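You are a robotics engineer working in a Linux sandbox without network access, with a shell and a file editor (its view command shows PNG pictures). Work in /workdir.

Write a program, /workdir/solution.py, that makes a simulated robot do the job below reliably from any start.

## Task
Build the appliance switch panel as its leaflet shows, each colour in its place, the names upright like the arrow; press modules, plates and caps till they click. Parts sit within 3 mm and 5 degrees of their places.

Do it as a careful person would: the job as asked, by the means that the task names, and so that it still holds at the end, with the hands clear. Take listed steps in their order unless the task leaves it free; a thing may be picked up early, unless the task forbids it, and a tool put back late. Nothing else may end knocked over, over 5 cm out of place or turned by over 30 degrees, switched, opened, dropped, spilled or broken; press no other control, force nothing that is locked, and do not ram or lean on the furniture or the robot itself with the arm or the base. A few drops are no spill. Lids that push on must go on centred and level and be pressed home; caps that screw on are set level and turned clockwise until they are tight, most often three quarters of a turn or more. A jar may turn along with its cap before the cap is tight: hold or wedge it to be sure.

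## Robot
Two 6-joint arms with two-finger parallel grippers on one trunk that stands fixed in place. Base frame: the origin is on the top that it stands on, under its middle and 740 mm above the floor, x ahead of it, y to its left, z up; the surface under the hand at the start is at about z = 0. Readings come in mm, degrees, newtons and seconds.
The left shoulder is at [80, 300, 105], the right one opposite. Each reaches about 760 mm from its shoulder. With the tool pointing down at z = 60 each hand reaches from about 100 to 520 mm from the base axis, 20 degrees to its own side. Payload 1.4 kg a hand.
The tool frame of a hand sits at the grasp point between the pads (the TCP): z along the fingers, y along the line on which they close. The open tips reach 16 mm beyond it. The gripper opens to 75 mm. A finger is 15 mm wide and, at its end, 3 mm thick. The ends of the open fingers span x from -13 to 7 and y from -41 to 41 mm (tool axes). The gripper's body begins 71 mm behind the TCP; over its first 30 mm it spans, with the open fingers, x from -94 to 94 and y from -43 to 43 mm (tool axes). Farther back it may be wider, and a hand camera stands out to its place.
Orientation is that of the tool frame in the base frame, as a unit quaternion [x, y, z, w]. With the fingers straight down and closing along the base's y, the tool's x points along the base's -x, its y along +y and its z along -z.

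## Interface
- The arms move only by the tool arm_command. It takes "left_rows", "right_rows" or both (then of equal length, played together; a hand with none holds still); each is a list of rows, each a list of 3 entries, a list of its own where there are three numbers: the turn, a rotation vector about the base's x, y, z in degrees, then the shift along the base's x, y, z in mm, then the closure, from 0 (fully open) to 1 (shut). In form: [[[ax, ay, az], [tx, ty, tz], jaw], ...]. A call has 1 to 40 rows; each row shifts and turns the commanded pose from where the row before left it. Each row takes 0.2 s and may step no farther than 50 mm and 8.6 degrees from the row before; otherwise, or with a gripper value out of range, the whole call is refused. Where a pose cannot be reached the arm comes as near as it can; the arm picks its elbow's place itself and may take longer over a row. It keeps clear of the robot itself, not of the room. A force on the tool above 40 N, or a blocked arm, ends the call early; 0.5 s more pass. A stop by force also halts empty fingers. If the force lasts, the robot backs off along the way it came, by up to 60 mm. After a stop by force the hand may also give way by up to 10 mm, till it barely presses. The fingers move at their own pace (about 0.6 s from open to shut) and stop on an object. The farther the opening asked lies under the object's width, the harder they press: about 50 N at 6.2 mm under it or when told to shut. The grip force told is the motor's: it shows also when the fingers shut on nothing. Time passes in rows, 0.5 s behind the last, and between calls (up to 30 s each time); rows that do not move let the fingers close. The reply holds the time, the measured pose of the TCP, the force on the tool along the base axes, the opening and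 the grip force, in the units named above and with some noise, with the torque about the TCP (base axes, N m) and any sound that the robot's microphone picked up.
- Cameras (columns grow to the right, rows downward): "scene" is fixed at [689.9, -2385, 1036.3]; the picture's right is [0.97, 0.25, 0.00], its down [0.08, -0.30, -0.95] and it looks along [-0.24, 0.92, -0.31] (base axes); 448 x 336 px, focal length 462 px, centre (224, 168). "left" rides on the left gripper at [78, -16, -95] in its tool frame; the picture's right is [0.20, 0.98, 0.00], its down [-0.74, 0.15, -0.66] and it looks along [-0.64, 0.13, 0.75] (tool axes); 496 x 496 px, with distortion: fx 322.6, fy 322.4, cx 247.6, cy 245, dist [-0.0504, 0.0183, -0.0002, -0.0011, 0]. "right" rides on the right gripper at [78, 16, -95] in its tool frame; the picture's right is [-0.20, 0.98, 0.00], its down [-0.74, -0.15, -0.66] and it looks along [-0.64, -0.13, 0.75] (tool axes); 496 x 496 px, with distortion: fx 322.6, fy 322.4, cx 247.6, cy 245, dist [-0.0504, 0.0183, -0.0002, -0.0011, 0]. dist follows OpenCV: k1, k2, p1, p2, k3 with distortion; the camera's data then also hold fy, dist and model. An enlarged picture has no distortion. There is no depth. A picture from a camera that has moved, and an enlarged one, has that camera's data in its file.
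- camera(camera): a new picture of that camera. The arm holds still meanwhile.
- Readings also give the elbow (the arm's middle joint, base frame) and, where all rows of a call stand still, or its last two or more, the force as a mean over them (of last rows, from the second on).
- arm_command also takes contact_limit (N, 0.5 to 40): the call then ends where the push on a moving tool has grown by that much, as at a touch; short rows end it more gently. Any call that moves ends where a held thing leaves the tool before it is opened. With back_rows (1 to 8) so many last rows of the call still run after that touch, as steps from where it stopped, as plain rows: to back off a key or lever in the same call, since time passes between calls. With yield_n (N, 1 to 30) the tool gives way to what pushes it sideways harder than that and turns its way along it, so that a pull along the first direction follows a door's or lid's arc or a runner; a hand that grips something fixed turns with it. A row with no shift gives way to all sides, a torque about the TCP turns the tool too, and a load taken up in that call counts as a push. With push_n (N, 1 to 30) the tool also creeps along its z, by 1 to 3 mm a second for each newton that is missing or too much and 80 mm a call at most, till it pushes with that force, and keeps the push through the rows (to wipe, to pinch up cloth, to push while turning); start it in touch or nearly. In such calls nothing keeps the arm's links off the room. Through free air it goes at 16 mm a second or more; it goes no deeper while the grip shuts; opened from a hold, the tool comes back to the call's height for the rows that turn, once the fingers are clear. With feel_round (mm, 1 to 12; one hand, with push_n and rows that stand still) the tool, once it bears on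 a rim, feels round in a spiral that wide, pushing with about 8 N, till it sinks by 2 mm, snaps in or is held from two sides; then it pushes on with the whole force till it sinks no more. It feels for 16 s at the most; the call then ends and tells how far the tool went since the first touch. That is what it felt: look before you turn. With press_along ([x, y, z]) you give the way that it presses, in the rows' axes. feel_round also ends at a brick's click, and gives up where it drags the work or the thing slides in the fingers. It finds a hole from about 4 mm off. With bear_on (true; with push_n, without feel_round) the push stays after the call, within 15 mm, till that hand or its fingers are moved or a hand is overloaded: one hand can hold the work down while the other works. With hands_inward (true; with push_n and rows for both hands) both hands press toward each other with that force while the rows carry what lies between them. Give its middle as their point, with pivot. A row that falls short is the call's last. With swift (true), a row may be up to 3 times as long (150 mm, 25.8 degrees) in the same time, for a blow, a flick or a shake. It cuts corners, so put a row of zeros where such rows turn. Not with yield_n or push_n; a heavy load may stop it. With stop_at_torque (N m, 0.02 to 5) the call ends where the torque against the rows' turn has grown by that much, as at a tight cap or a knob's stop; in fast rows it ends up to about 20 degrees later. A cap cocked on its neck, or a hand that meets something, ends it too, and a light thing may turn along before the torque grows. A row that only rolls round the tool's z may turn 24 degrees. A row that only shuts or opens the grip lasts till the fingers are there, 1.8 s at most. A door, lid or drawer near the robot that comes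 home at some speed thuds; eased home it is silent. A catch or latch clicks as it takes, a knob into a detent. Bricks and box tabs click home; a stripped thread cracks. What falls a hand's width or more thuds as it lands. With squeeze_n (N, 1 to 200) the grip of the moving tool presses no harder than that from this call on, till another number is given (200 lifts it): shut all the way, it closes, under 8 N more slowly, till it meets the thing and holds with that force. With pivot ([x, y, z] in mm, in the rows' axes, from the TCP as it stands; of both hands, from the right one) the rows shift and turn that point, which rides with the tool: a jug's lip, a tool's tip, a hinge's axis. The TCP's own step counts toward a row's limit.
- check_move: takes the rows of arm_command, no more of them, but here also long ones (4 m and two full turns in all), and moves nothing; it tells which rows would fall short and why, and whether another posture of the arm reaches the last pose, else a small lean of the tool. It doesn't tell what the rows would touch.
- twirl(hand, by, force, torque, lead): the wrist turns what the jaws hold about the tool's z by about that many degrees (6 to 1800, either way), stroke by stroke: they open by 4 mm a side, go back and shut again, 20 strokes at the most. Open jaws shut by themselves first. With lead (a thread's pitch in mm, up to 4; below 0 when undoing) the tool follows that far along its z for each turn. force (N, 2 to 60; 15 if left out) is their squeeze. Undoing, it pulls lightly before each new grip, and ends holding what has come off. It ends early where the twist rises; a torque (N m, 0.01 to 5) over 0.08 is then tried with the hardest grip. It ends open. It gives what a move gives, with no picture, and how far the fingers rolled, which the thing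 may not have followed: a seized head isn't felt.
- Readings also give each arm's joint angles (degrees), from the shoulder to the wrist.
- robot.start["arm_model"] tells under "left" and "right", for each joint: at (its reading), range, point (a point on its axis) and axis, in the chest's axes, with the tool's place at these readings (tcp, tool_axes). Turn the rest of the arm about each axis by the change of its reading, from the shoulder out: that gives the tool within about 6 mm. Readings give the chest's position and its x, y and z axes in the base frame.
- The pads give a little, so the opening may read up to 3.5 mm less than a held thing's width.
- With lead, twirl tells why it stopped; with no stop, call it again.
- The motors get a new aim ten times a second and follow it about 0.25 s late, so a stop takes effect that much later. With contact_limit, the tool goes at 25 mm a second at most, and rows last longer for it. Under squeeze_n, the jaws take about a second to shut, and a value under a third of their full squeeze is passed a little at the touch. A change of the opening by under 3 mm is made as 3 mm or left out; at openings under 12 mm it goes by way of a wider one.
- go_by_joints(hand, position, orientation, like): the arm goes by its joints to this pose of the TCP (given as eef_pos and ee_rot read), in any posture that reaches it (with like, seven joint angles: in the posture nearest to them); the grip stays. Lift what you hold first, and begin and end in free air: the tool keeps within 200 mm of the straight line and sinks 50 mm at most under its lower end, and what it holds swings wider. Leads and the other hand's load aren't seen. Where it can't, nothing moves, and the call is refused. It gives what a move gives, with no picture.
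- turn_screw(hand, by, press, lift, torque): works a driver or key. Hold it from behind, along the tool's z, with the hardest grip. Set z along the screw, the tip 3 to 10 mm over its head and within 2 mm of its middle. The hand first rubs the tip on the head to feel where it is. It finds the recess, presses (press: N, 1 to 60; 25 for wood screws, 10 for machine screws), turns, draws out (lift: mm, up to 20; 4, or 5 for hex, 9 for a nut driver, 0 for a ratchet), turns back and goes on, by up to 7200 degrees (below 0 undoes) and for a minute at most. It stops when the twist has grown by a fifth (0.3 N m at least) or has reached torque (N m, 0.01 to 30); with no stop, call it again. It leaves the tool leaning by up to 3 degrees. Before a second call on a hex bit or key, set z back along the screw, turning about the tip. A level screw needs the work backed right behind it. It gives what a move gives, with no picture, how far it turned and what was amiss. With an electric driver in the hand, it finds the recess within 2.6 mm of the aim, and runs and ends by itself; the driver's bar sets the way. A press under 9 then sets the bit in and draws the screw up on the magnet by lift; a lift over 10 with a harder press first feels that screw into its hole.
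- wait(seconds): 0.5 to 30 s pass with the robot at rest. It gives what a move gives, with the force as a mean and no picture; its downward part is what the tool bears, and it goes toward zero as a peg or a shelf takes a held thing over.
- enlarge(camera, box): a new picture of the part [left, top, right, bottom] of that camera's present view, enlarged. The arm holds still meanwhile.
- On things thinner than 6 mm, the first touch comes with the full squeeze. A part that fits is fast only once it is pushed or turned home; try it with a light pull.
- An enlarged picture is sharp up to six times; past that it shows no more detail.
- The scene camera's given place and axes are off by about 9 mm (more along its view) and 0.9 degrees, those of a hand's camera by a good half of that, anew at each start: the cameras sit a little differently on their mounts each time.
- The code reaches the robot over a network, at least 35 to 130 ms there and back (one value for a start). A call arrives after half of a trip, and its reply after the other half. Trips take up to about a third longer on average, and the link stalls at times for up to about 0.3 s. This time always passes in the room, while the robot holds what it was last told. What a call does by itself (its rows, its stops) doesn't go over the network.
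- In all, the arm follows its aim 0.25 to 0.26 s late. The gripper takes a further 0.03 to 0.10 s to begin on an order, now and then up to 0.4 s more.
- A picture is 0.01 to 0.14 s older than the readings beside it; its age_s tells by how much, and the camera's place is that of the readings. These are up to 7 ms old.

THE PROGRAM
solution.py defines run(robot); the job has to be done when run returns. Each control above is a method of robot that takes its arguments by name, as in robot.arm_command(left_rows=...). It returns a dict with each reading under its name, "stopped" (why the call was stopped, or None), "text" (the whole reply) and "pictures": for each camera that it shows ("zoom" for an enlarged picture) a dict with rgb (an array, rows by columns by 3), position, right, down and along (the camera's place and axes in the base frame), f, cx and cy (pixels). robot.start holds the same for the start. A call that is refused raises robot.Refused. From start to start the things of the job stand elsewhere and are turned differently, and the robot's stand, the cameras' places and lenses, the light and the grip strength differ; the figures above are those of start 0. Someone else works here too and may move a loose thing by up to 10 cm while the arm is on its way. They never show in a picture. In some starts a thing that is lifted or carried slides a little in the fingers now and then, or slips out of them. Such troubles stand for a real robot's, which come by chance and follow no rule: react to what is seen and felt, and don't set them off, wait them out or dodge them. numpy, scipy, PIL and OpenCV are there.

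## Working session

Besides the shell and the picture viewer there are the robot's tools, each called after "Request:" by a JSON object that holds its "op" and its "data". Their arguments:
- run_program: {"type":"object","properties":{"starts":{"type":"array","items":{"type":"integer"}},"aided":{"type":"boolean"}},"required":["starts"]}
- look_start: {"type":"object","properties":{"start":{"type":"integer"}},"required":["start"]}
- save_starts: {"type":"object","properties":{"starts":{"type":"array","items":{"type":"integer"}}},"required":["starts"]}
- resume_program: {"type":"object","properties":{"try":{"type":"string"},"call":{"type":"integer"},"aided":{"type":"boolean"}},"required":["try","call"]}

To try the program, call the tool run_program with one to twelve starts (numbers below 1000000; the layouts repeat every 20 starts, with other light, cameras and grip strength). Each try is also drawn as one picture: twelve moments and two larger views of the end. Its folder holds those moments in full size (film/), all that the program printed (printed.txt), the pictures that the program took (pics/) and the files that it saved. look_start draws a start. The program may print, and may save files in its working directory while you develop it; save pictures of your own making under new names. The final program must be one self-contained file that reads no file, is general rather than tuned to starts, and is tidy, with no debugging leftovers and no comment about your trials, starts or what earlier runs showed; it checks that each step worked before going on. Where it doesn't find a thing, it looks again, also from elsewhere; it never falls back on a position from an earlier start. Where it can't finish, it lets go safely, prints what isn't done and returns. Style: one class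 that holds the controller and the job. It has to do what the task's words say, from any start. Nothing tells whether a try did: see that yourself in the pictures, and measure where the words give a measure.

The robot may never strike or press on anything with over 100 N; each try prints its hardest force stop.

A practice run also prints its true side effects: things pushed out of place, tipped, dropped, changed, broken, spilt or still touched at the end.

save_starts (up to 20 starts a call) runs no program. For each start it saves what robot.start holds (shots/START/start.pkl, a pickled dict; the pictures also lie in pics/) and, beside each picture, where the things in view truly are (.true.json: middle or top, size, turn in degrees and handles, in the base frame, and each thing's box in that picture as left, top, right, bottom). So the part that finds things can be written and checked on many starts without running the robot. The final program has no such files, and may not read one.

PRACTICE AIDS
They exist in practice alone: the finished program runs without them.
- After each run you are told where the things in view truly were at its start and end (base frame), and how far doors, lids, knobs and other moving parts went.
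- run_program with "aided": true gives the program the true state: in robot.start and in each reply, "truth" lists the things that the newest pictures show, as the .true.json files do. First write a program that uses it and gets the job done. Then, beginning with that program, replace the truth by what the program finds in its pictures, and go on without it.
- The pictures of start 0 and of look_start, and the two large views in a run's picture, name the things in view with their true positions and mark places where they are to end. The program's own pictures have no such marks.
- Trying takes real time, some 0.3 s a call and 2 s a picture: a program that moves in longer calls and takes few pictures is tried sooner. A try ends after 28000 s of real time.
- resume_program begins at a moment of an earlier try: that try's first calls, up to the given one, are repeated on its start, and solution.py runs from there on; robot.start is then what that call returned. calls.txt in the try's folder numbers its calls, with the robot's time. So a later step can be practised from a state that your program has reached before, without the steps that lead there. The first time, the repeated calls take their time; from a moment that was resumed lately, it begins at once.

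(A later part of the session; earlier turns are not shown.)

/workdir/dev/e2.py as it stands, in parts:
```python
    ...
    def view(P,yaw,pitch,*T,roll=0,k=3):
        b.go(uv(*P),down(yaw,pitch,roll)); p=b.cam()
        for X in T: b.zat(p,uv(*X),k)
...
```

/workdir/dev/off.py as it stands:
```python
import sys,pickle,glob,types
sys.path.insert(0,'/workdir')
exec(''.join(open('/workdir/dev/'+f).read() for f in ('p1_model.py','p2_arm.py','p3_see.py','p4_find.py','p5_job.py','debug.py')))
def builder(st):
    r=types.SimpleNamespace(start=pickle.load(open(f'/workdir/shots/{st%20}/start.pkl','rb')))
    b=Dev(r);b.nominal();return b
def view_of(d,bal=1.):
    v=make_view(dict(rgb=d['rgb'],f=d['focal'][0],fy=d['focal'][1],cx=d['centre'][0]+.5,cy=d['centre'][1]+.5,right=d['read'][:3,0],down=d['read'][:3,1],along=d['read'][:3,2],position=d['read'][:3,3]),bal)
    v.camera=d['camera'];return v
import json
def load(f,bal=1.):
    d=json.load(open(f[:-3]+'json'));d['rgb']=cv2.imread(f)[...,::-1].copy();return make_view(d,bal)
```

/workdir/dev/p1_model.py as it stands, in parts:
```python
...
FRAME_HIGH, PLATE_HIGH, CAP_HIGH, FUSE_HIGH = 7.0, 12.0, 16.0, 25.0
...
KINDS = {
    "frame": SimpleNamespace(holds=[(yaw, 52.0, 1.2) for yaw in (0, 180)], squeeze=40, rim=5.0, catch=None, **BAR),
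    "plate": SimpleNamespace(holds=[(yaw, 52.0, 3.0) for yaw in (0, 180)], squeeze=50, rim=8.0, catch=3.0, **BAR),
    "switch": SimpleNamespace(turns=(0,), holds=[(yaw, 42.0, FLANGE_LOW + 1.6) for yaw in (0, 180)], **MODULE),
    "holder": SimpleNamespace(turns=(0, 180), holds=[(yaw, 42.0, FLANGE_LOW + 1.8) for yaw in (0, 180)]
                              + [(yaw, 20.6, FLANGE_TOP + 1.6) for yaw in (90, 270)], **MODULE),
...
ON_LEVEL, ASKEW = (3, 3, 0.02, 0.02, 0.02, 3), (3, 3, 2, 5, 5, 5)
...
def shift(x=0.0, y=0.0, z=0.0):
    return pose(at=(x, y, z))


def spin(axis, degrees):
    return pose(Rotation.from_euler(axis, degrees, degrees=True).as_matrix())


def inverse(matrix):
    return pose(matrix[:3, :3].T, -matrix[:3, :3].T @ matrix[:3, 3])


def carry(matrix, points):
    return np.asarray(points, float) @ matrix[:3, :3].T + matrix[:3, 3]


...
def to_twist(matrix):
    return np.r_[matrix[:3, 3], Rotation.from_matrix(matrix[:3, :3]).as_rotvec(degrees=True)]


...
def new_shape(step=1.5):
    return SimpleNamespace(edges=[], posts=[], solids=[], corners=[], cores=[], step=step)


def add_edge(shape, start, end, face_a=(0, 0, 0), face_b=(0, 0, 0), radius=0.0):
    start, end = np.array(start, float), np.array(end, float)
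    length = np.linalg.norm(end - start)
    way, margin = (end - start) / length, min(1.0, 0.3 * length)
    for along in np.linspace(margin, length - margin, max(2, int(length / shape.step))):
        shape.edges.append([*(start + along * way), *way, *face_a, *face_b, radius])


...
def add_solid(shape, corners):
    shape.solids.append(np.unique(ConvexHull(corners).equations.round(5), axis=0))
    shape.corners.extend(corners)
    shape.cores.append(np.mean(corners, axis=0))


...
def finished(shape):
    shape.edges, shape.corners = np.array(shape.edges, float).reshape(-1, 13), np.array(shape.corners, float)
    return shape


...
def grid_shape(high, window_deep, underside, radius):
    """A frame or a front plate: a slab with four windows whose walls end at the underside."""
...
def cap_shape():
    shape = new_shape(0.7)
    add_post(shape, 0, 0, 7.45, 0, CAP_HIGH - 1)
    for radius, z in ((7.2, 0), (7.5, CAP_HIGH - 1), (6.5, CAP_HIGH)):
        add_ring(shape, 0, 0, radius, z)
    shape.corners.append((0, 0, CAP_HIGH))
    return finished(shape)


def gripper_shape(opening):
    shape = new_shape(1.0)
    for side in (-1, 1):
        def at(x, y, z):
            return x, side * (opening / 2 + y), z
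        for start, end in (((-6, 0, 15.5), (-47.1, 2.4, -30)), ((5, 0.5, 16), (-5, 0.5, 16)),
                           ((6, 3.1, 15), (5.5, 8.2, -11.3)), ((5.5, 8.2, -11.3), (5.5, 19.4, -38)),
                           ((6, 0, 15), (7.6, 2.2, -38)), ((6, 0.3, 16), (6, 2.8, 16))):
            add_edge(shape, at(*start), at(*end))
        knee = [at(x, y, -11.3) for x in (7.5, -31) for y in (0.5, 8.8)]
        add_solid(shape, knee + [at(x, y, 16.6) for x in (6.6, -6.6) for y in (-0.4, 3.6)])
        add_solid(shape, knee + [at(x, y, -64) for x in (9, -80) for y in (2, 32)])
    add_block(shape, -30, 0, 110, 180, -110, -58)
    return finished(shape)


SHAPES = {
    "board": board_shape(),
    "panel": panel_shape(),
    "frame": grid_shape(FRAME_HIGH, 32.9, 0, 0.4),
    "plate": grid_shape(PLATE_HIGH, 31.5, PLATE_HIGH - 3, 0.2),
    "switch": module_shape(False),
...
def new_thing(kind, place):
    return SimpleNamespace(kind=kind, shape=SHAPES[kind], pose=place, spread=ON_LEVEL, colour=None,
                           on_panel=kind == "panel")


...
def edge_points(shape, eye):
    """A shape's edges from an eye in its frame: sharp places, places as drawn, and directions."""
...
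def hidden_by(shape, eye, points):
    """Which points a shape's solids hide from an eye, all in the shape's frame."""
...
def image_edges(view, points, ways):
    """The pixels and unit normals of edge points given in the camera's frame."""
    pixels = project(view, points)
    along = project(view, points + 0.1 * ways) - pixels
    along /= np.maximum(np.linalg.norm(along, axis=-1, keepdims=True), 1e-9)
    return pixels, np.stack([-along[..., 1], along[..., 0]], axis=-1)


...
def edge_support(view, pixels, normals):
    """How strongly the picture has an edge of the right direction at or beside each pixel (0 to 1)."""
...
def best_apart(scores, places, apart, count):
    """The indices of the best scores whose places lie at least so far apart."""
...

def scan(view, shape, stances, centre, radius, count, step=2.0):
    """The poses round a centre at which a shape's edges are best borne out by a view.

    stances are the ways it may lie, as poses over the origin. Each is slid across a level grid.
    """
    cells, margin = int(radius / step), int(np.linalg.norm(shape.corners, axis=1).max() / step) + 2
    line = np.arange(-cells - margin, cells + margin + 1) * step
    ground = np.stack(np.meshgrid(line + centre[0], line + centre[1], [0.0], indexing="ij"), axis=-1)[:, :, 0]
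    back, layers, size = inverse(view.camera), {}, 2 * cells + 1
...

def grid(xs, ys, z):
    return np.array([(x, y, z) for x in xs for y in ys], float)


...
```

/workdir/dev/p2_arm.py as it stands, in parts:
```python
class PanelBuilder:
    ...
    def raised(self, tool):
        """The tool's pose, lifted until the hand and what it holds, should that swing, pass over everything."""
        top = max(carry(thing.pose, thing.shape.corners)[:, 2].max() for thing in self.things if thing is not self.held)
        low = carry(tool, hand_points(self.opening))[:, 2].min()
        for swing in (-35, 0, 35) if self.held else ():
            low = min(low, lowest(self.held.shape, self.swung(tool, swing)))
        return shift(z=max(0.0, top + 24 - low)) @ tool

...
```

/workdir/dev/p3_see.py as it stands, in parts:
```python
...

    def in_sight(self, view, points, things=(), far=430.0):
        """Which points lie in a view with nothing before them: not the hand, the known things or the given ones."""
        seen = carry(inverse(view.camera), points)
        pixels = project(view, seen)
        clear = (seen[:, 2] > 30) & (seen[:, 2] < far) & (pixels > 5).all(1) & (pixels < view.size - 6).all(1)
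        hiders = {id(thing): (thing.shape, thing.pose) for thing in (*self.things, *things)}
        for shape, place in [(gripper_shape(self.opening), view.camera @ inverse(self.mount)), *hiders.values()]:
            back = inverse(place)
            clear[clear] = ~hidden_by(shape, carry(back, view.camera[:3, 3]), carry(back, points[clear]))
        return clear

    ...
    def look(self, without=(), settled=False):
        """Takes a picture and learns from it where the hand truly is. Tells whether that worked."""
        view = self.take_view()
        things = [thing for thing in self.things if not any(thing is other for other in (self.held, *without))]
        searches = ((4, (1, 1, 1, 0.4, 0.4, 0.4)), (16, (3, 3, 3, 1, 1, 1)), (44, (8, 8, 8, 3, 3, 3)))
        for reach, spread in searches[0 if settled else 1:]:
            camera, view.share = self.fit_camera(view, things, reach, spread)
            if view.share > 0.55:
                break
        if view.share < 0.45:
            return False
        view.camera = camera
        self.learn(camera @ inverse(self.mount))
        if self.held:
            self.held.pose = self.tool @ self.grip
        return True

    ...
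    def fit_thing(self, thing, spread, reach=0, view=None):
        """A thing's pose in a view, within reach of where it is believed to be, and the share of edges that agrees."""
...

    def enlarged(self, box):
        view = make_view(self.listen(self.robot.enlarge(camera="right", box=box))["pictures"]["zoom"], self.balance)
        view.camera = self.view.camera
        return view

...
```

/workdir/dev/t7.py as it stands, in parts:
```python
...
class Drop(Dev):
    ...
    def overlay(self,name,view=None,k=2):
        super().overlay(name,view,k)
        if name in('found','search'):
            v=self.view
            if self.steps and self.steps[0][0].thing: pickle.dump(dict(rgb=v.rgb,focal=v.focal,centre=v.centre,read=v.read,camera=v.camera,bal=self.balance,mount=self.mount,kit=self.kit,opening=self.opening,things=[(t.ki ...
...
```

View /tmp/m.png

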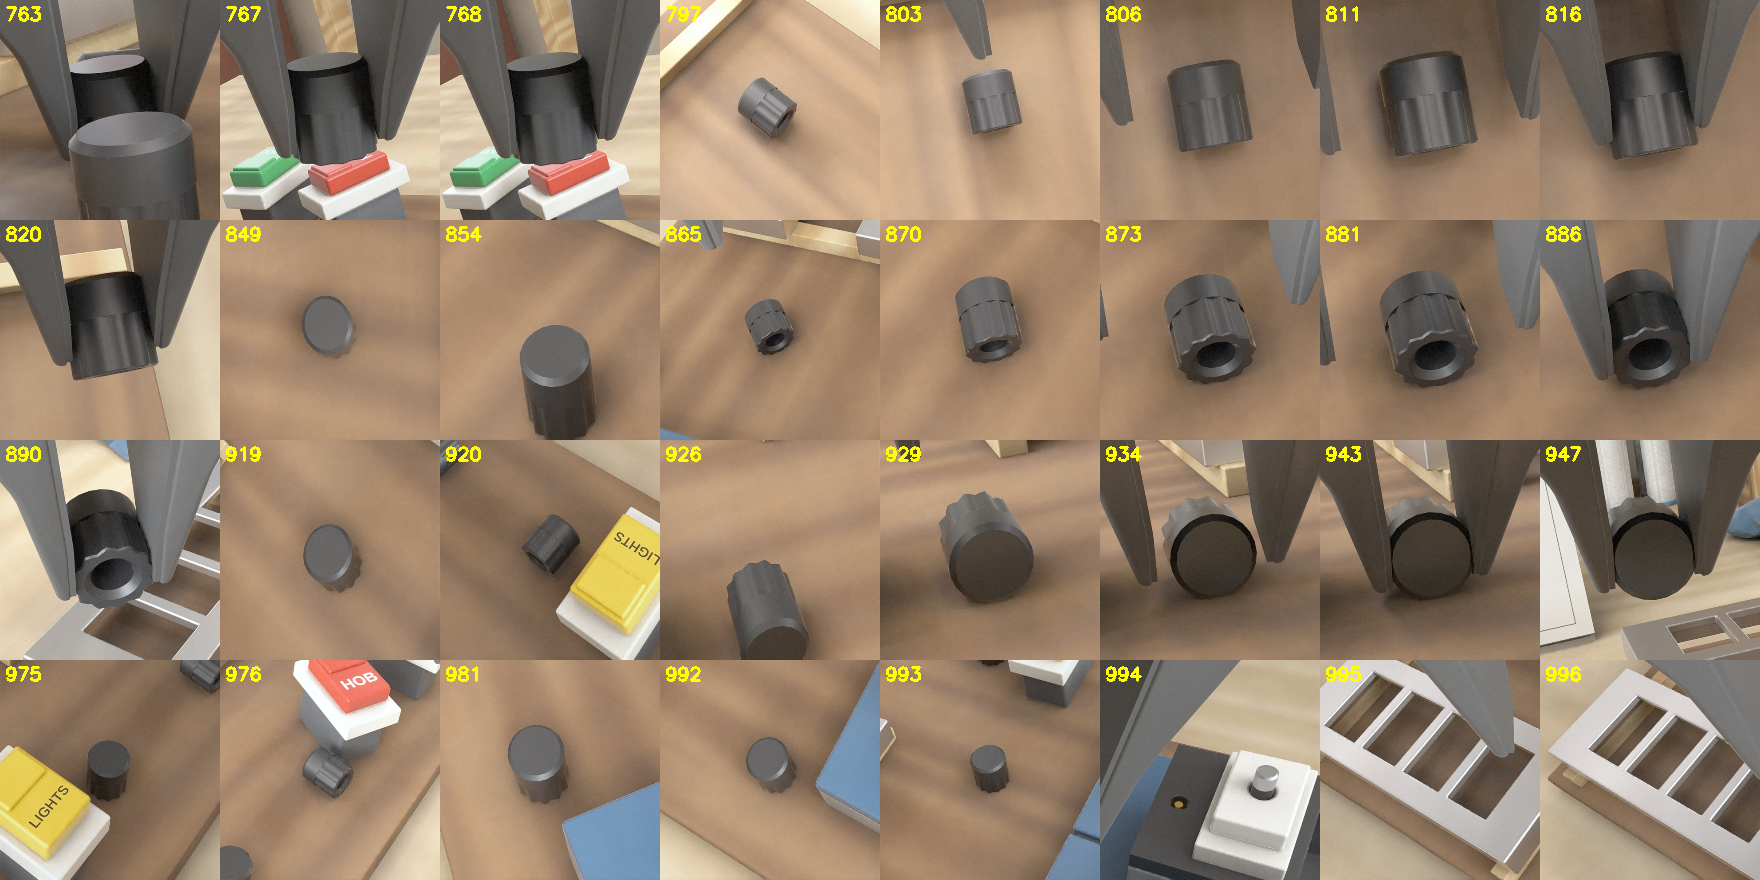

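```bash
cd /workdir/dev; python3 - <<'E'
s=open('p1_model.py').read()
s=s.replace('''    for radius, z in ((7.2, 0), (7.5, CAP_HIGH - 1), (6.5, CAP_HIGH)):
''','''    for radius, z in ((4.7, 0), (3.5, 0.2), (7.2, 0), (7.5, CAP_HIGH - 1), (6.5, CAP_HIGH)):
''')
s=s.replace('''def gripper_shape(''','''def leaflet_shape():
    """The leaflet, leaning back from the middle of its lower edge."""
    shape = new_shape(4.0)
    face = [(-210, 0, 1.5), (210, 0, 1.5), (210, 193, 265), (-210, 193, 265)]
    for k in range(4):
        add_edge(shape, face[k], face[k - 1])
    add_solid(shape, face + [(x, y, 0) for x in (-210, 210) for y in (0, 193)])
    return finished(shape)


def gripper_shape(''')
s=s.replace('''    "frame": grid_shape(''','''    "leaflet": leaflet_shape(),
    "frame": grid_shape(''')
a=s.index('def scan(');b=s.index('def grid(')
s=s[:a]+'''def scan(view, shape, groups, centre, radius, step):
    """Slides a shape over a level grid round a centre, to see where a view bears its edges out.

    Each group is a list of ways it may lie, as poses over the origin. Returns the grid's points
    and, for each group, the best score at each point and the number of the pose that has it.
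    """
    cells = int(radius / step)
    margin = int(max(np.abs(carry(stance, shape.corners)[:, :2]).max() for group in groups for stance in group) / step) + 2
    line = np.arange(-cells - margin, cells + margin + 1) * step
    ground = grid(line + centre[0], line + centre[1], 0).reshape(len(line), len(line), 3)
    back, layers, size = inverse(view.camera), {}, 2 * cells + 1
    seen = carry(back, ground).astype(np.float32)

    def layer(height, *way):
        if (height, *way) not in layers:
            raised = seen + (height * step * back[:3, 2]).astype(np.float32)
            layers[(height, *way)] = edge_support(view, *image_edges(view, raised, np.float32(back[:3, :3] @ way)))
        return layers[(height, *way)]

    def score(stance):
        eye = carry(inverse(shift(*centre) @ stance), view.camera[:3, 3])
        points, _, ways = edge_points(shape, eye)
        shown = np.nonzero(~hidden_by(shape, eye, points))[0]
        shown = shown[::len(shown) // 160 + 1]
        ways = np.rint(2.4 * ways[shown] @ stance[:3, :3].T)
        ways *= np.sign(ways @ (25, 5, 1))[:, None]
        return sum(layer(z, *way)[margin + x:margin + x + size, margin + y:margin + y + size] for (x, y, z), way
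                   in zip(np.rint(carry(stance, points[shown]) / step).astype(int), ways)).ravel() / len(shown)

    scores = [np.array([score(stance) for stance in group]) for group in groups]
    return ground[margin:-margin, margin:-margin].reshape(-1, 3), [(each.max(0), each.argmax(0)) for each in scores]


'''+s[b:]
s=s.replace('''    return np.array([(x, y, z) for x in xs for y in ys], float)''','''    return np.stack(np.meshgrid(np.array(xs, float), ys, [z], indexing="ij"), axis=-1).reshape(-1, 3)''')
open('p1_model.py','w').write(s)

s=open('p3_see.py').read()
s=s.replace('''        things = [thing for thing in self.things if not any(thing is other for other in (self.held, *without))]''','''        things = [thing for thing in self.kit_things() if not any(thing is other for other in without)]''')
s=s.replace('''    def enlarged(''','''    def likely_poses(self, kind, groups, centre, radius, step, count):
        """The best places in the last view for each group of ways that a thing may lie, as in scan."""
        shape = SHAPES[kind]
        places, results = scan(self.view, shape, groups, centre, radius, step)
        for group, (scores, stances) in zip(groups, results):
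            few = np.argsort(-scores)[:len(scores) // 10]
            middles = places[few] + carry(group[0], shape.corners.mean(0))
            few = few[self.in_sight(self.view, middles)] if kind in KINDS else few
            for k in best_apart(scores[few], places[few], 10, count) if len(few) else ():
                yield shift(*places[few[k]]) @ group[stances[few[k]]]

    def enlarged(''')
s=s.replace('''    def in_sight(''','''    def kit_things(self):
        """What is known of the kit, but for the part in the hand."""
        return [thing for thing in self.things if thing is not self.held and thing.kind != "leaflet"]

    def in_sight(''')
open('p3_see.py','w').write(s)
s=open('p2_arm.py').read()
s=s.replace("for thing in self.things if thing is not self.held)\n        low","for thing in self.kit_things())\n        low")
open('p2_arm.py','w').write(s)
E
cat >> off.py <<'E'
def saved(run,n):
    f=sorted(glob.glob(f'/workdir/runs/{run}*/v{n:04d}*.pkl'))[0];d=pickle.load(open(f,'rb'))
    b=builder(0);b.view=view_of(d,d['bal']);b.mount=d['mount'];b.kit=d['kit'];b.balance=d['bal']
    b.reply=dict(b.reply,right_gripper_width=d['opening'])
    b.things=[new_thing(k,p) for k,p,_ in d['things']]
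    for t,e in zip(b.things,d['things']): t.on_panel=e[2]
    b.board,b.panel=[[t for t in b.things if t.kind==k][0] for k in('board','panel')]
    return b
E
cat > h2.py <<'E'
from off import *
import time,os
os.chdir('/tmp');os.system('rm -f /tmp/o0000*')
for run,n in (('027_start300',493),('027_start300',468),('027_start301',795)):
    b=saved(run,n);t0=time.time()
    fits=[]
    for p in b.likely_poses('leaflet',[[spin('z',y) for y in np.arange(-12,12.1,1.5)]],(0,160),160,4,6):
        t=new_thing('leaflet',p);fits.append(b.fit_thing(t,ON_LEVEL,6));print(to_twist(fits[-1][0]).round(1),round(fits[-1][1],2))
    print(time.time()-t0)
    t.pose=max(fits,key=lambda f:f[1])[0];b.things.append(t);b.overlay(f'l{n}')
ims=[cv2.resize(cv2.imread(f),(640,640)) for f in sorted(glob.glob('/tmp/o0000_l*.jpg'))];cv2.imwrite('/tmp/m.png',np.hstack(ims))
E
ls ../runs/027_start30[013] | grep "^v.*search" | tr '\n' ' '; python3 h2.py
```

```text
v0198_search.pkl v0253_search.pkl v0298_search.pkl v0383_search.pkl v0468_search.pkl v0481_search.pkl v0488_search.pkl v0493_search.pkl v0513_search.pkl v0522_search.pkl v0618_search.pkl v0626_search.pkl v0643_search.pkl v0195_search.pkl v0253_search.pkl v0304_search.pkl v0431_search.pkl v0446_search.pkl v0460_search.pkl v0466_search.pkl v0472_search.pkl v0554_search.pkl v0569_search.pkl v0593_search.pkl v0607_search.pkl v0664_search.pkl v0675_search.pkl v0688_search.pkl v0745_search.pkl v0795_search.pkl v0811_search.pkl v0864_search.pkl v0918_search.pkl v0935_search.pkl v0944_search.pkl v0958_search.pkl v0971_search.pkl v0989_search.pkl v1004_search.pkl v0181_search.pkl v0199_search.pkl v0327_search.pkl v0332_search.pkl v0411_search.pkl v0418_search.pkl [-156.6  176.2    0.    -0.     0.    -3. ] 0.54
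[-144.4  175.7   -0.    -0.     0.     0.9] 0.42
[-131.6  154.6   -0.     0.    -0.     7.5] 0.37
[-137.6  167.3   -0.    -0.     0.     4.2] 0.42
[-156.   134.4   -0.     0.     0.    -0. ] 0.82
[-144.4  134.4   -0.     0.     0.    -0. ] 0.88
0.6632790565490723
[ -1.  165.3   0.   -0.   -0.   -3.1] 0.93
[ 15.9 164.4   0.   -0.   -0.   -3.1] 0.65
[ 28.1 163.7  -0.    0.    0.   -3.1] 0.62
[-11.8 165.8   0.    0.    0.   -3.1] 0.9
[-10.1 128.3  -0.    0.    0.   -4.7] 0.63
[-18.9 127.9   0.    0.    0.   -4.2] 0.61
0.5818748474121094
[-94.4   8.4   0.   -0.   -0.  -11.8] 0.16
[63.8  8.2 -0.  -0.   0.  -9.8] 0.04
[-132.    0.   -0.    0.   -0.  -12.] 0.0
[ 76.2  -0.3   0.    0.   -0.  -11.5] 0.11
[116.1  -0.2   0.    0.   -0.  -11.1] 0.09
[152.   4.  -0.   0.  -0.  -9.] 0.0
0.5570781230926514
```

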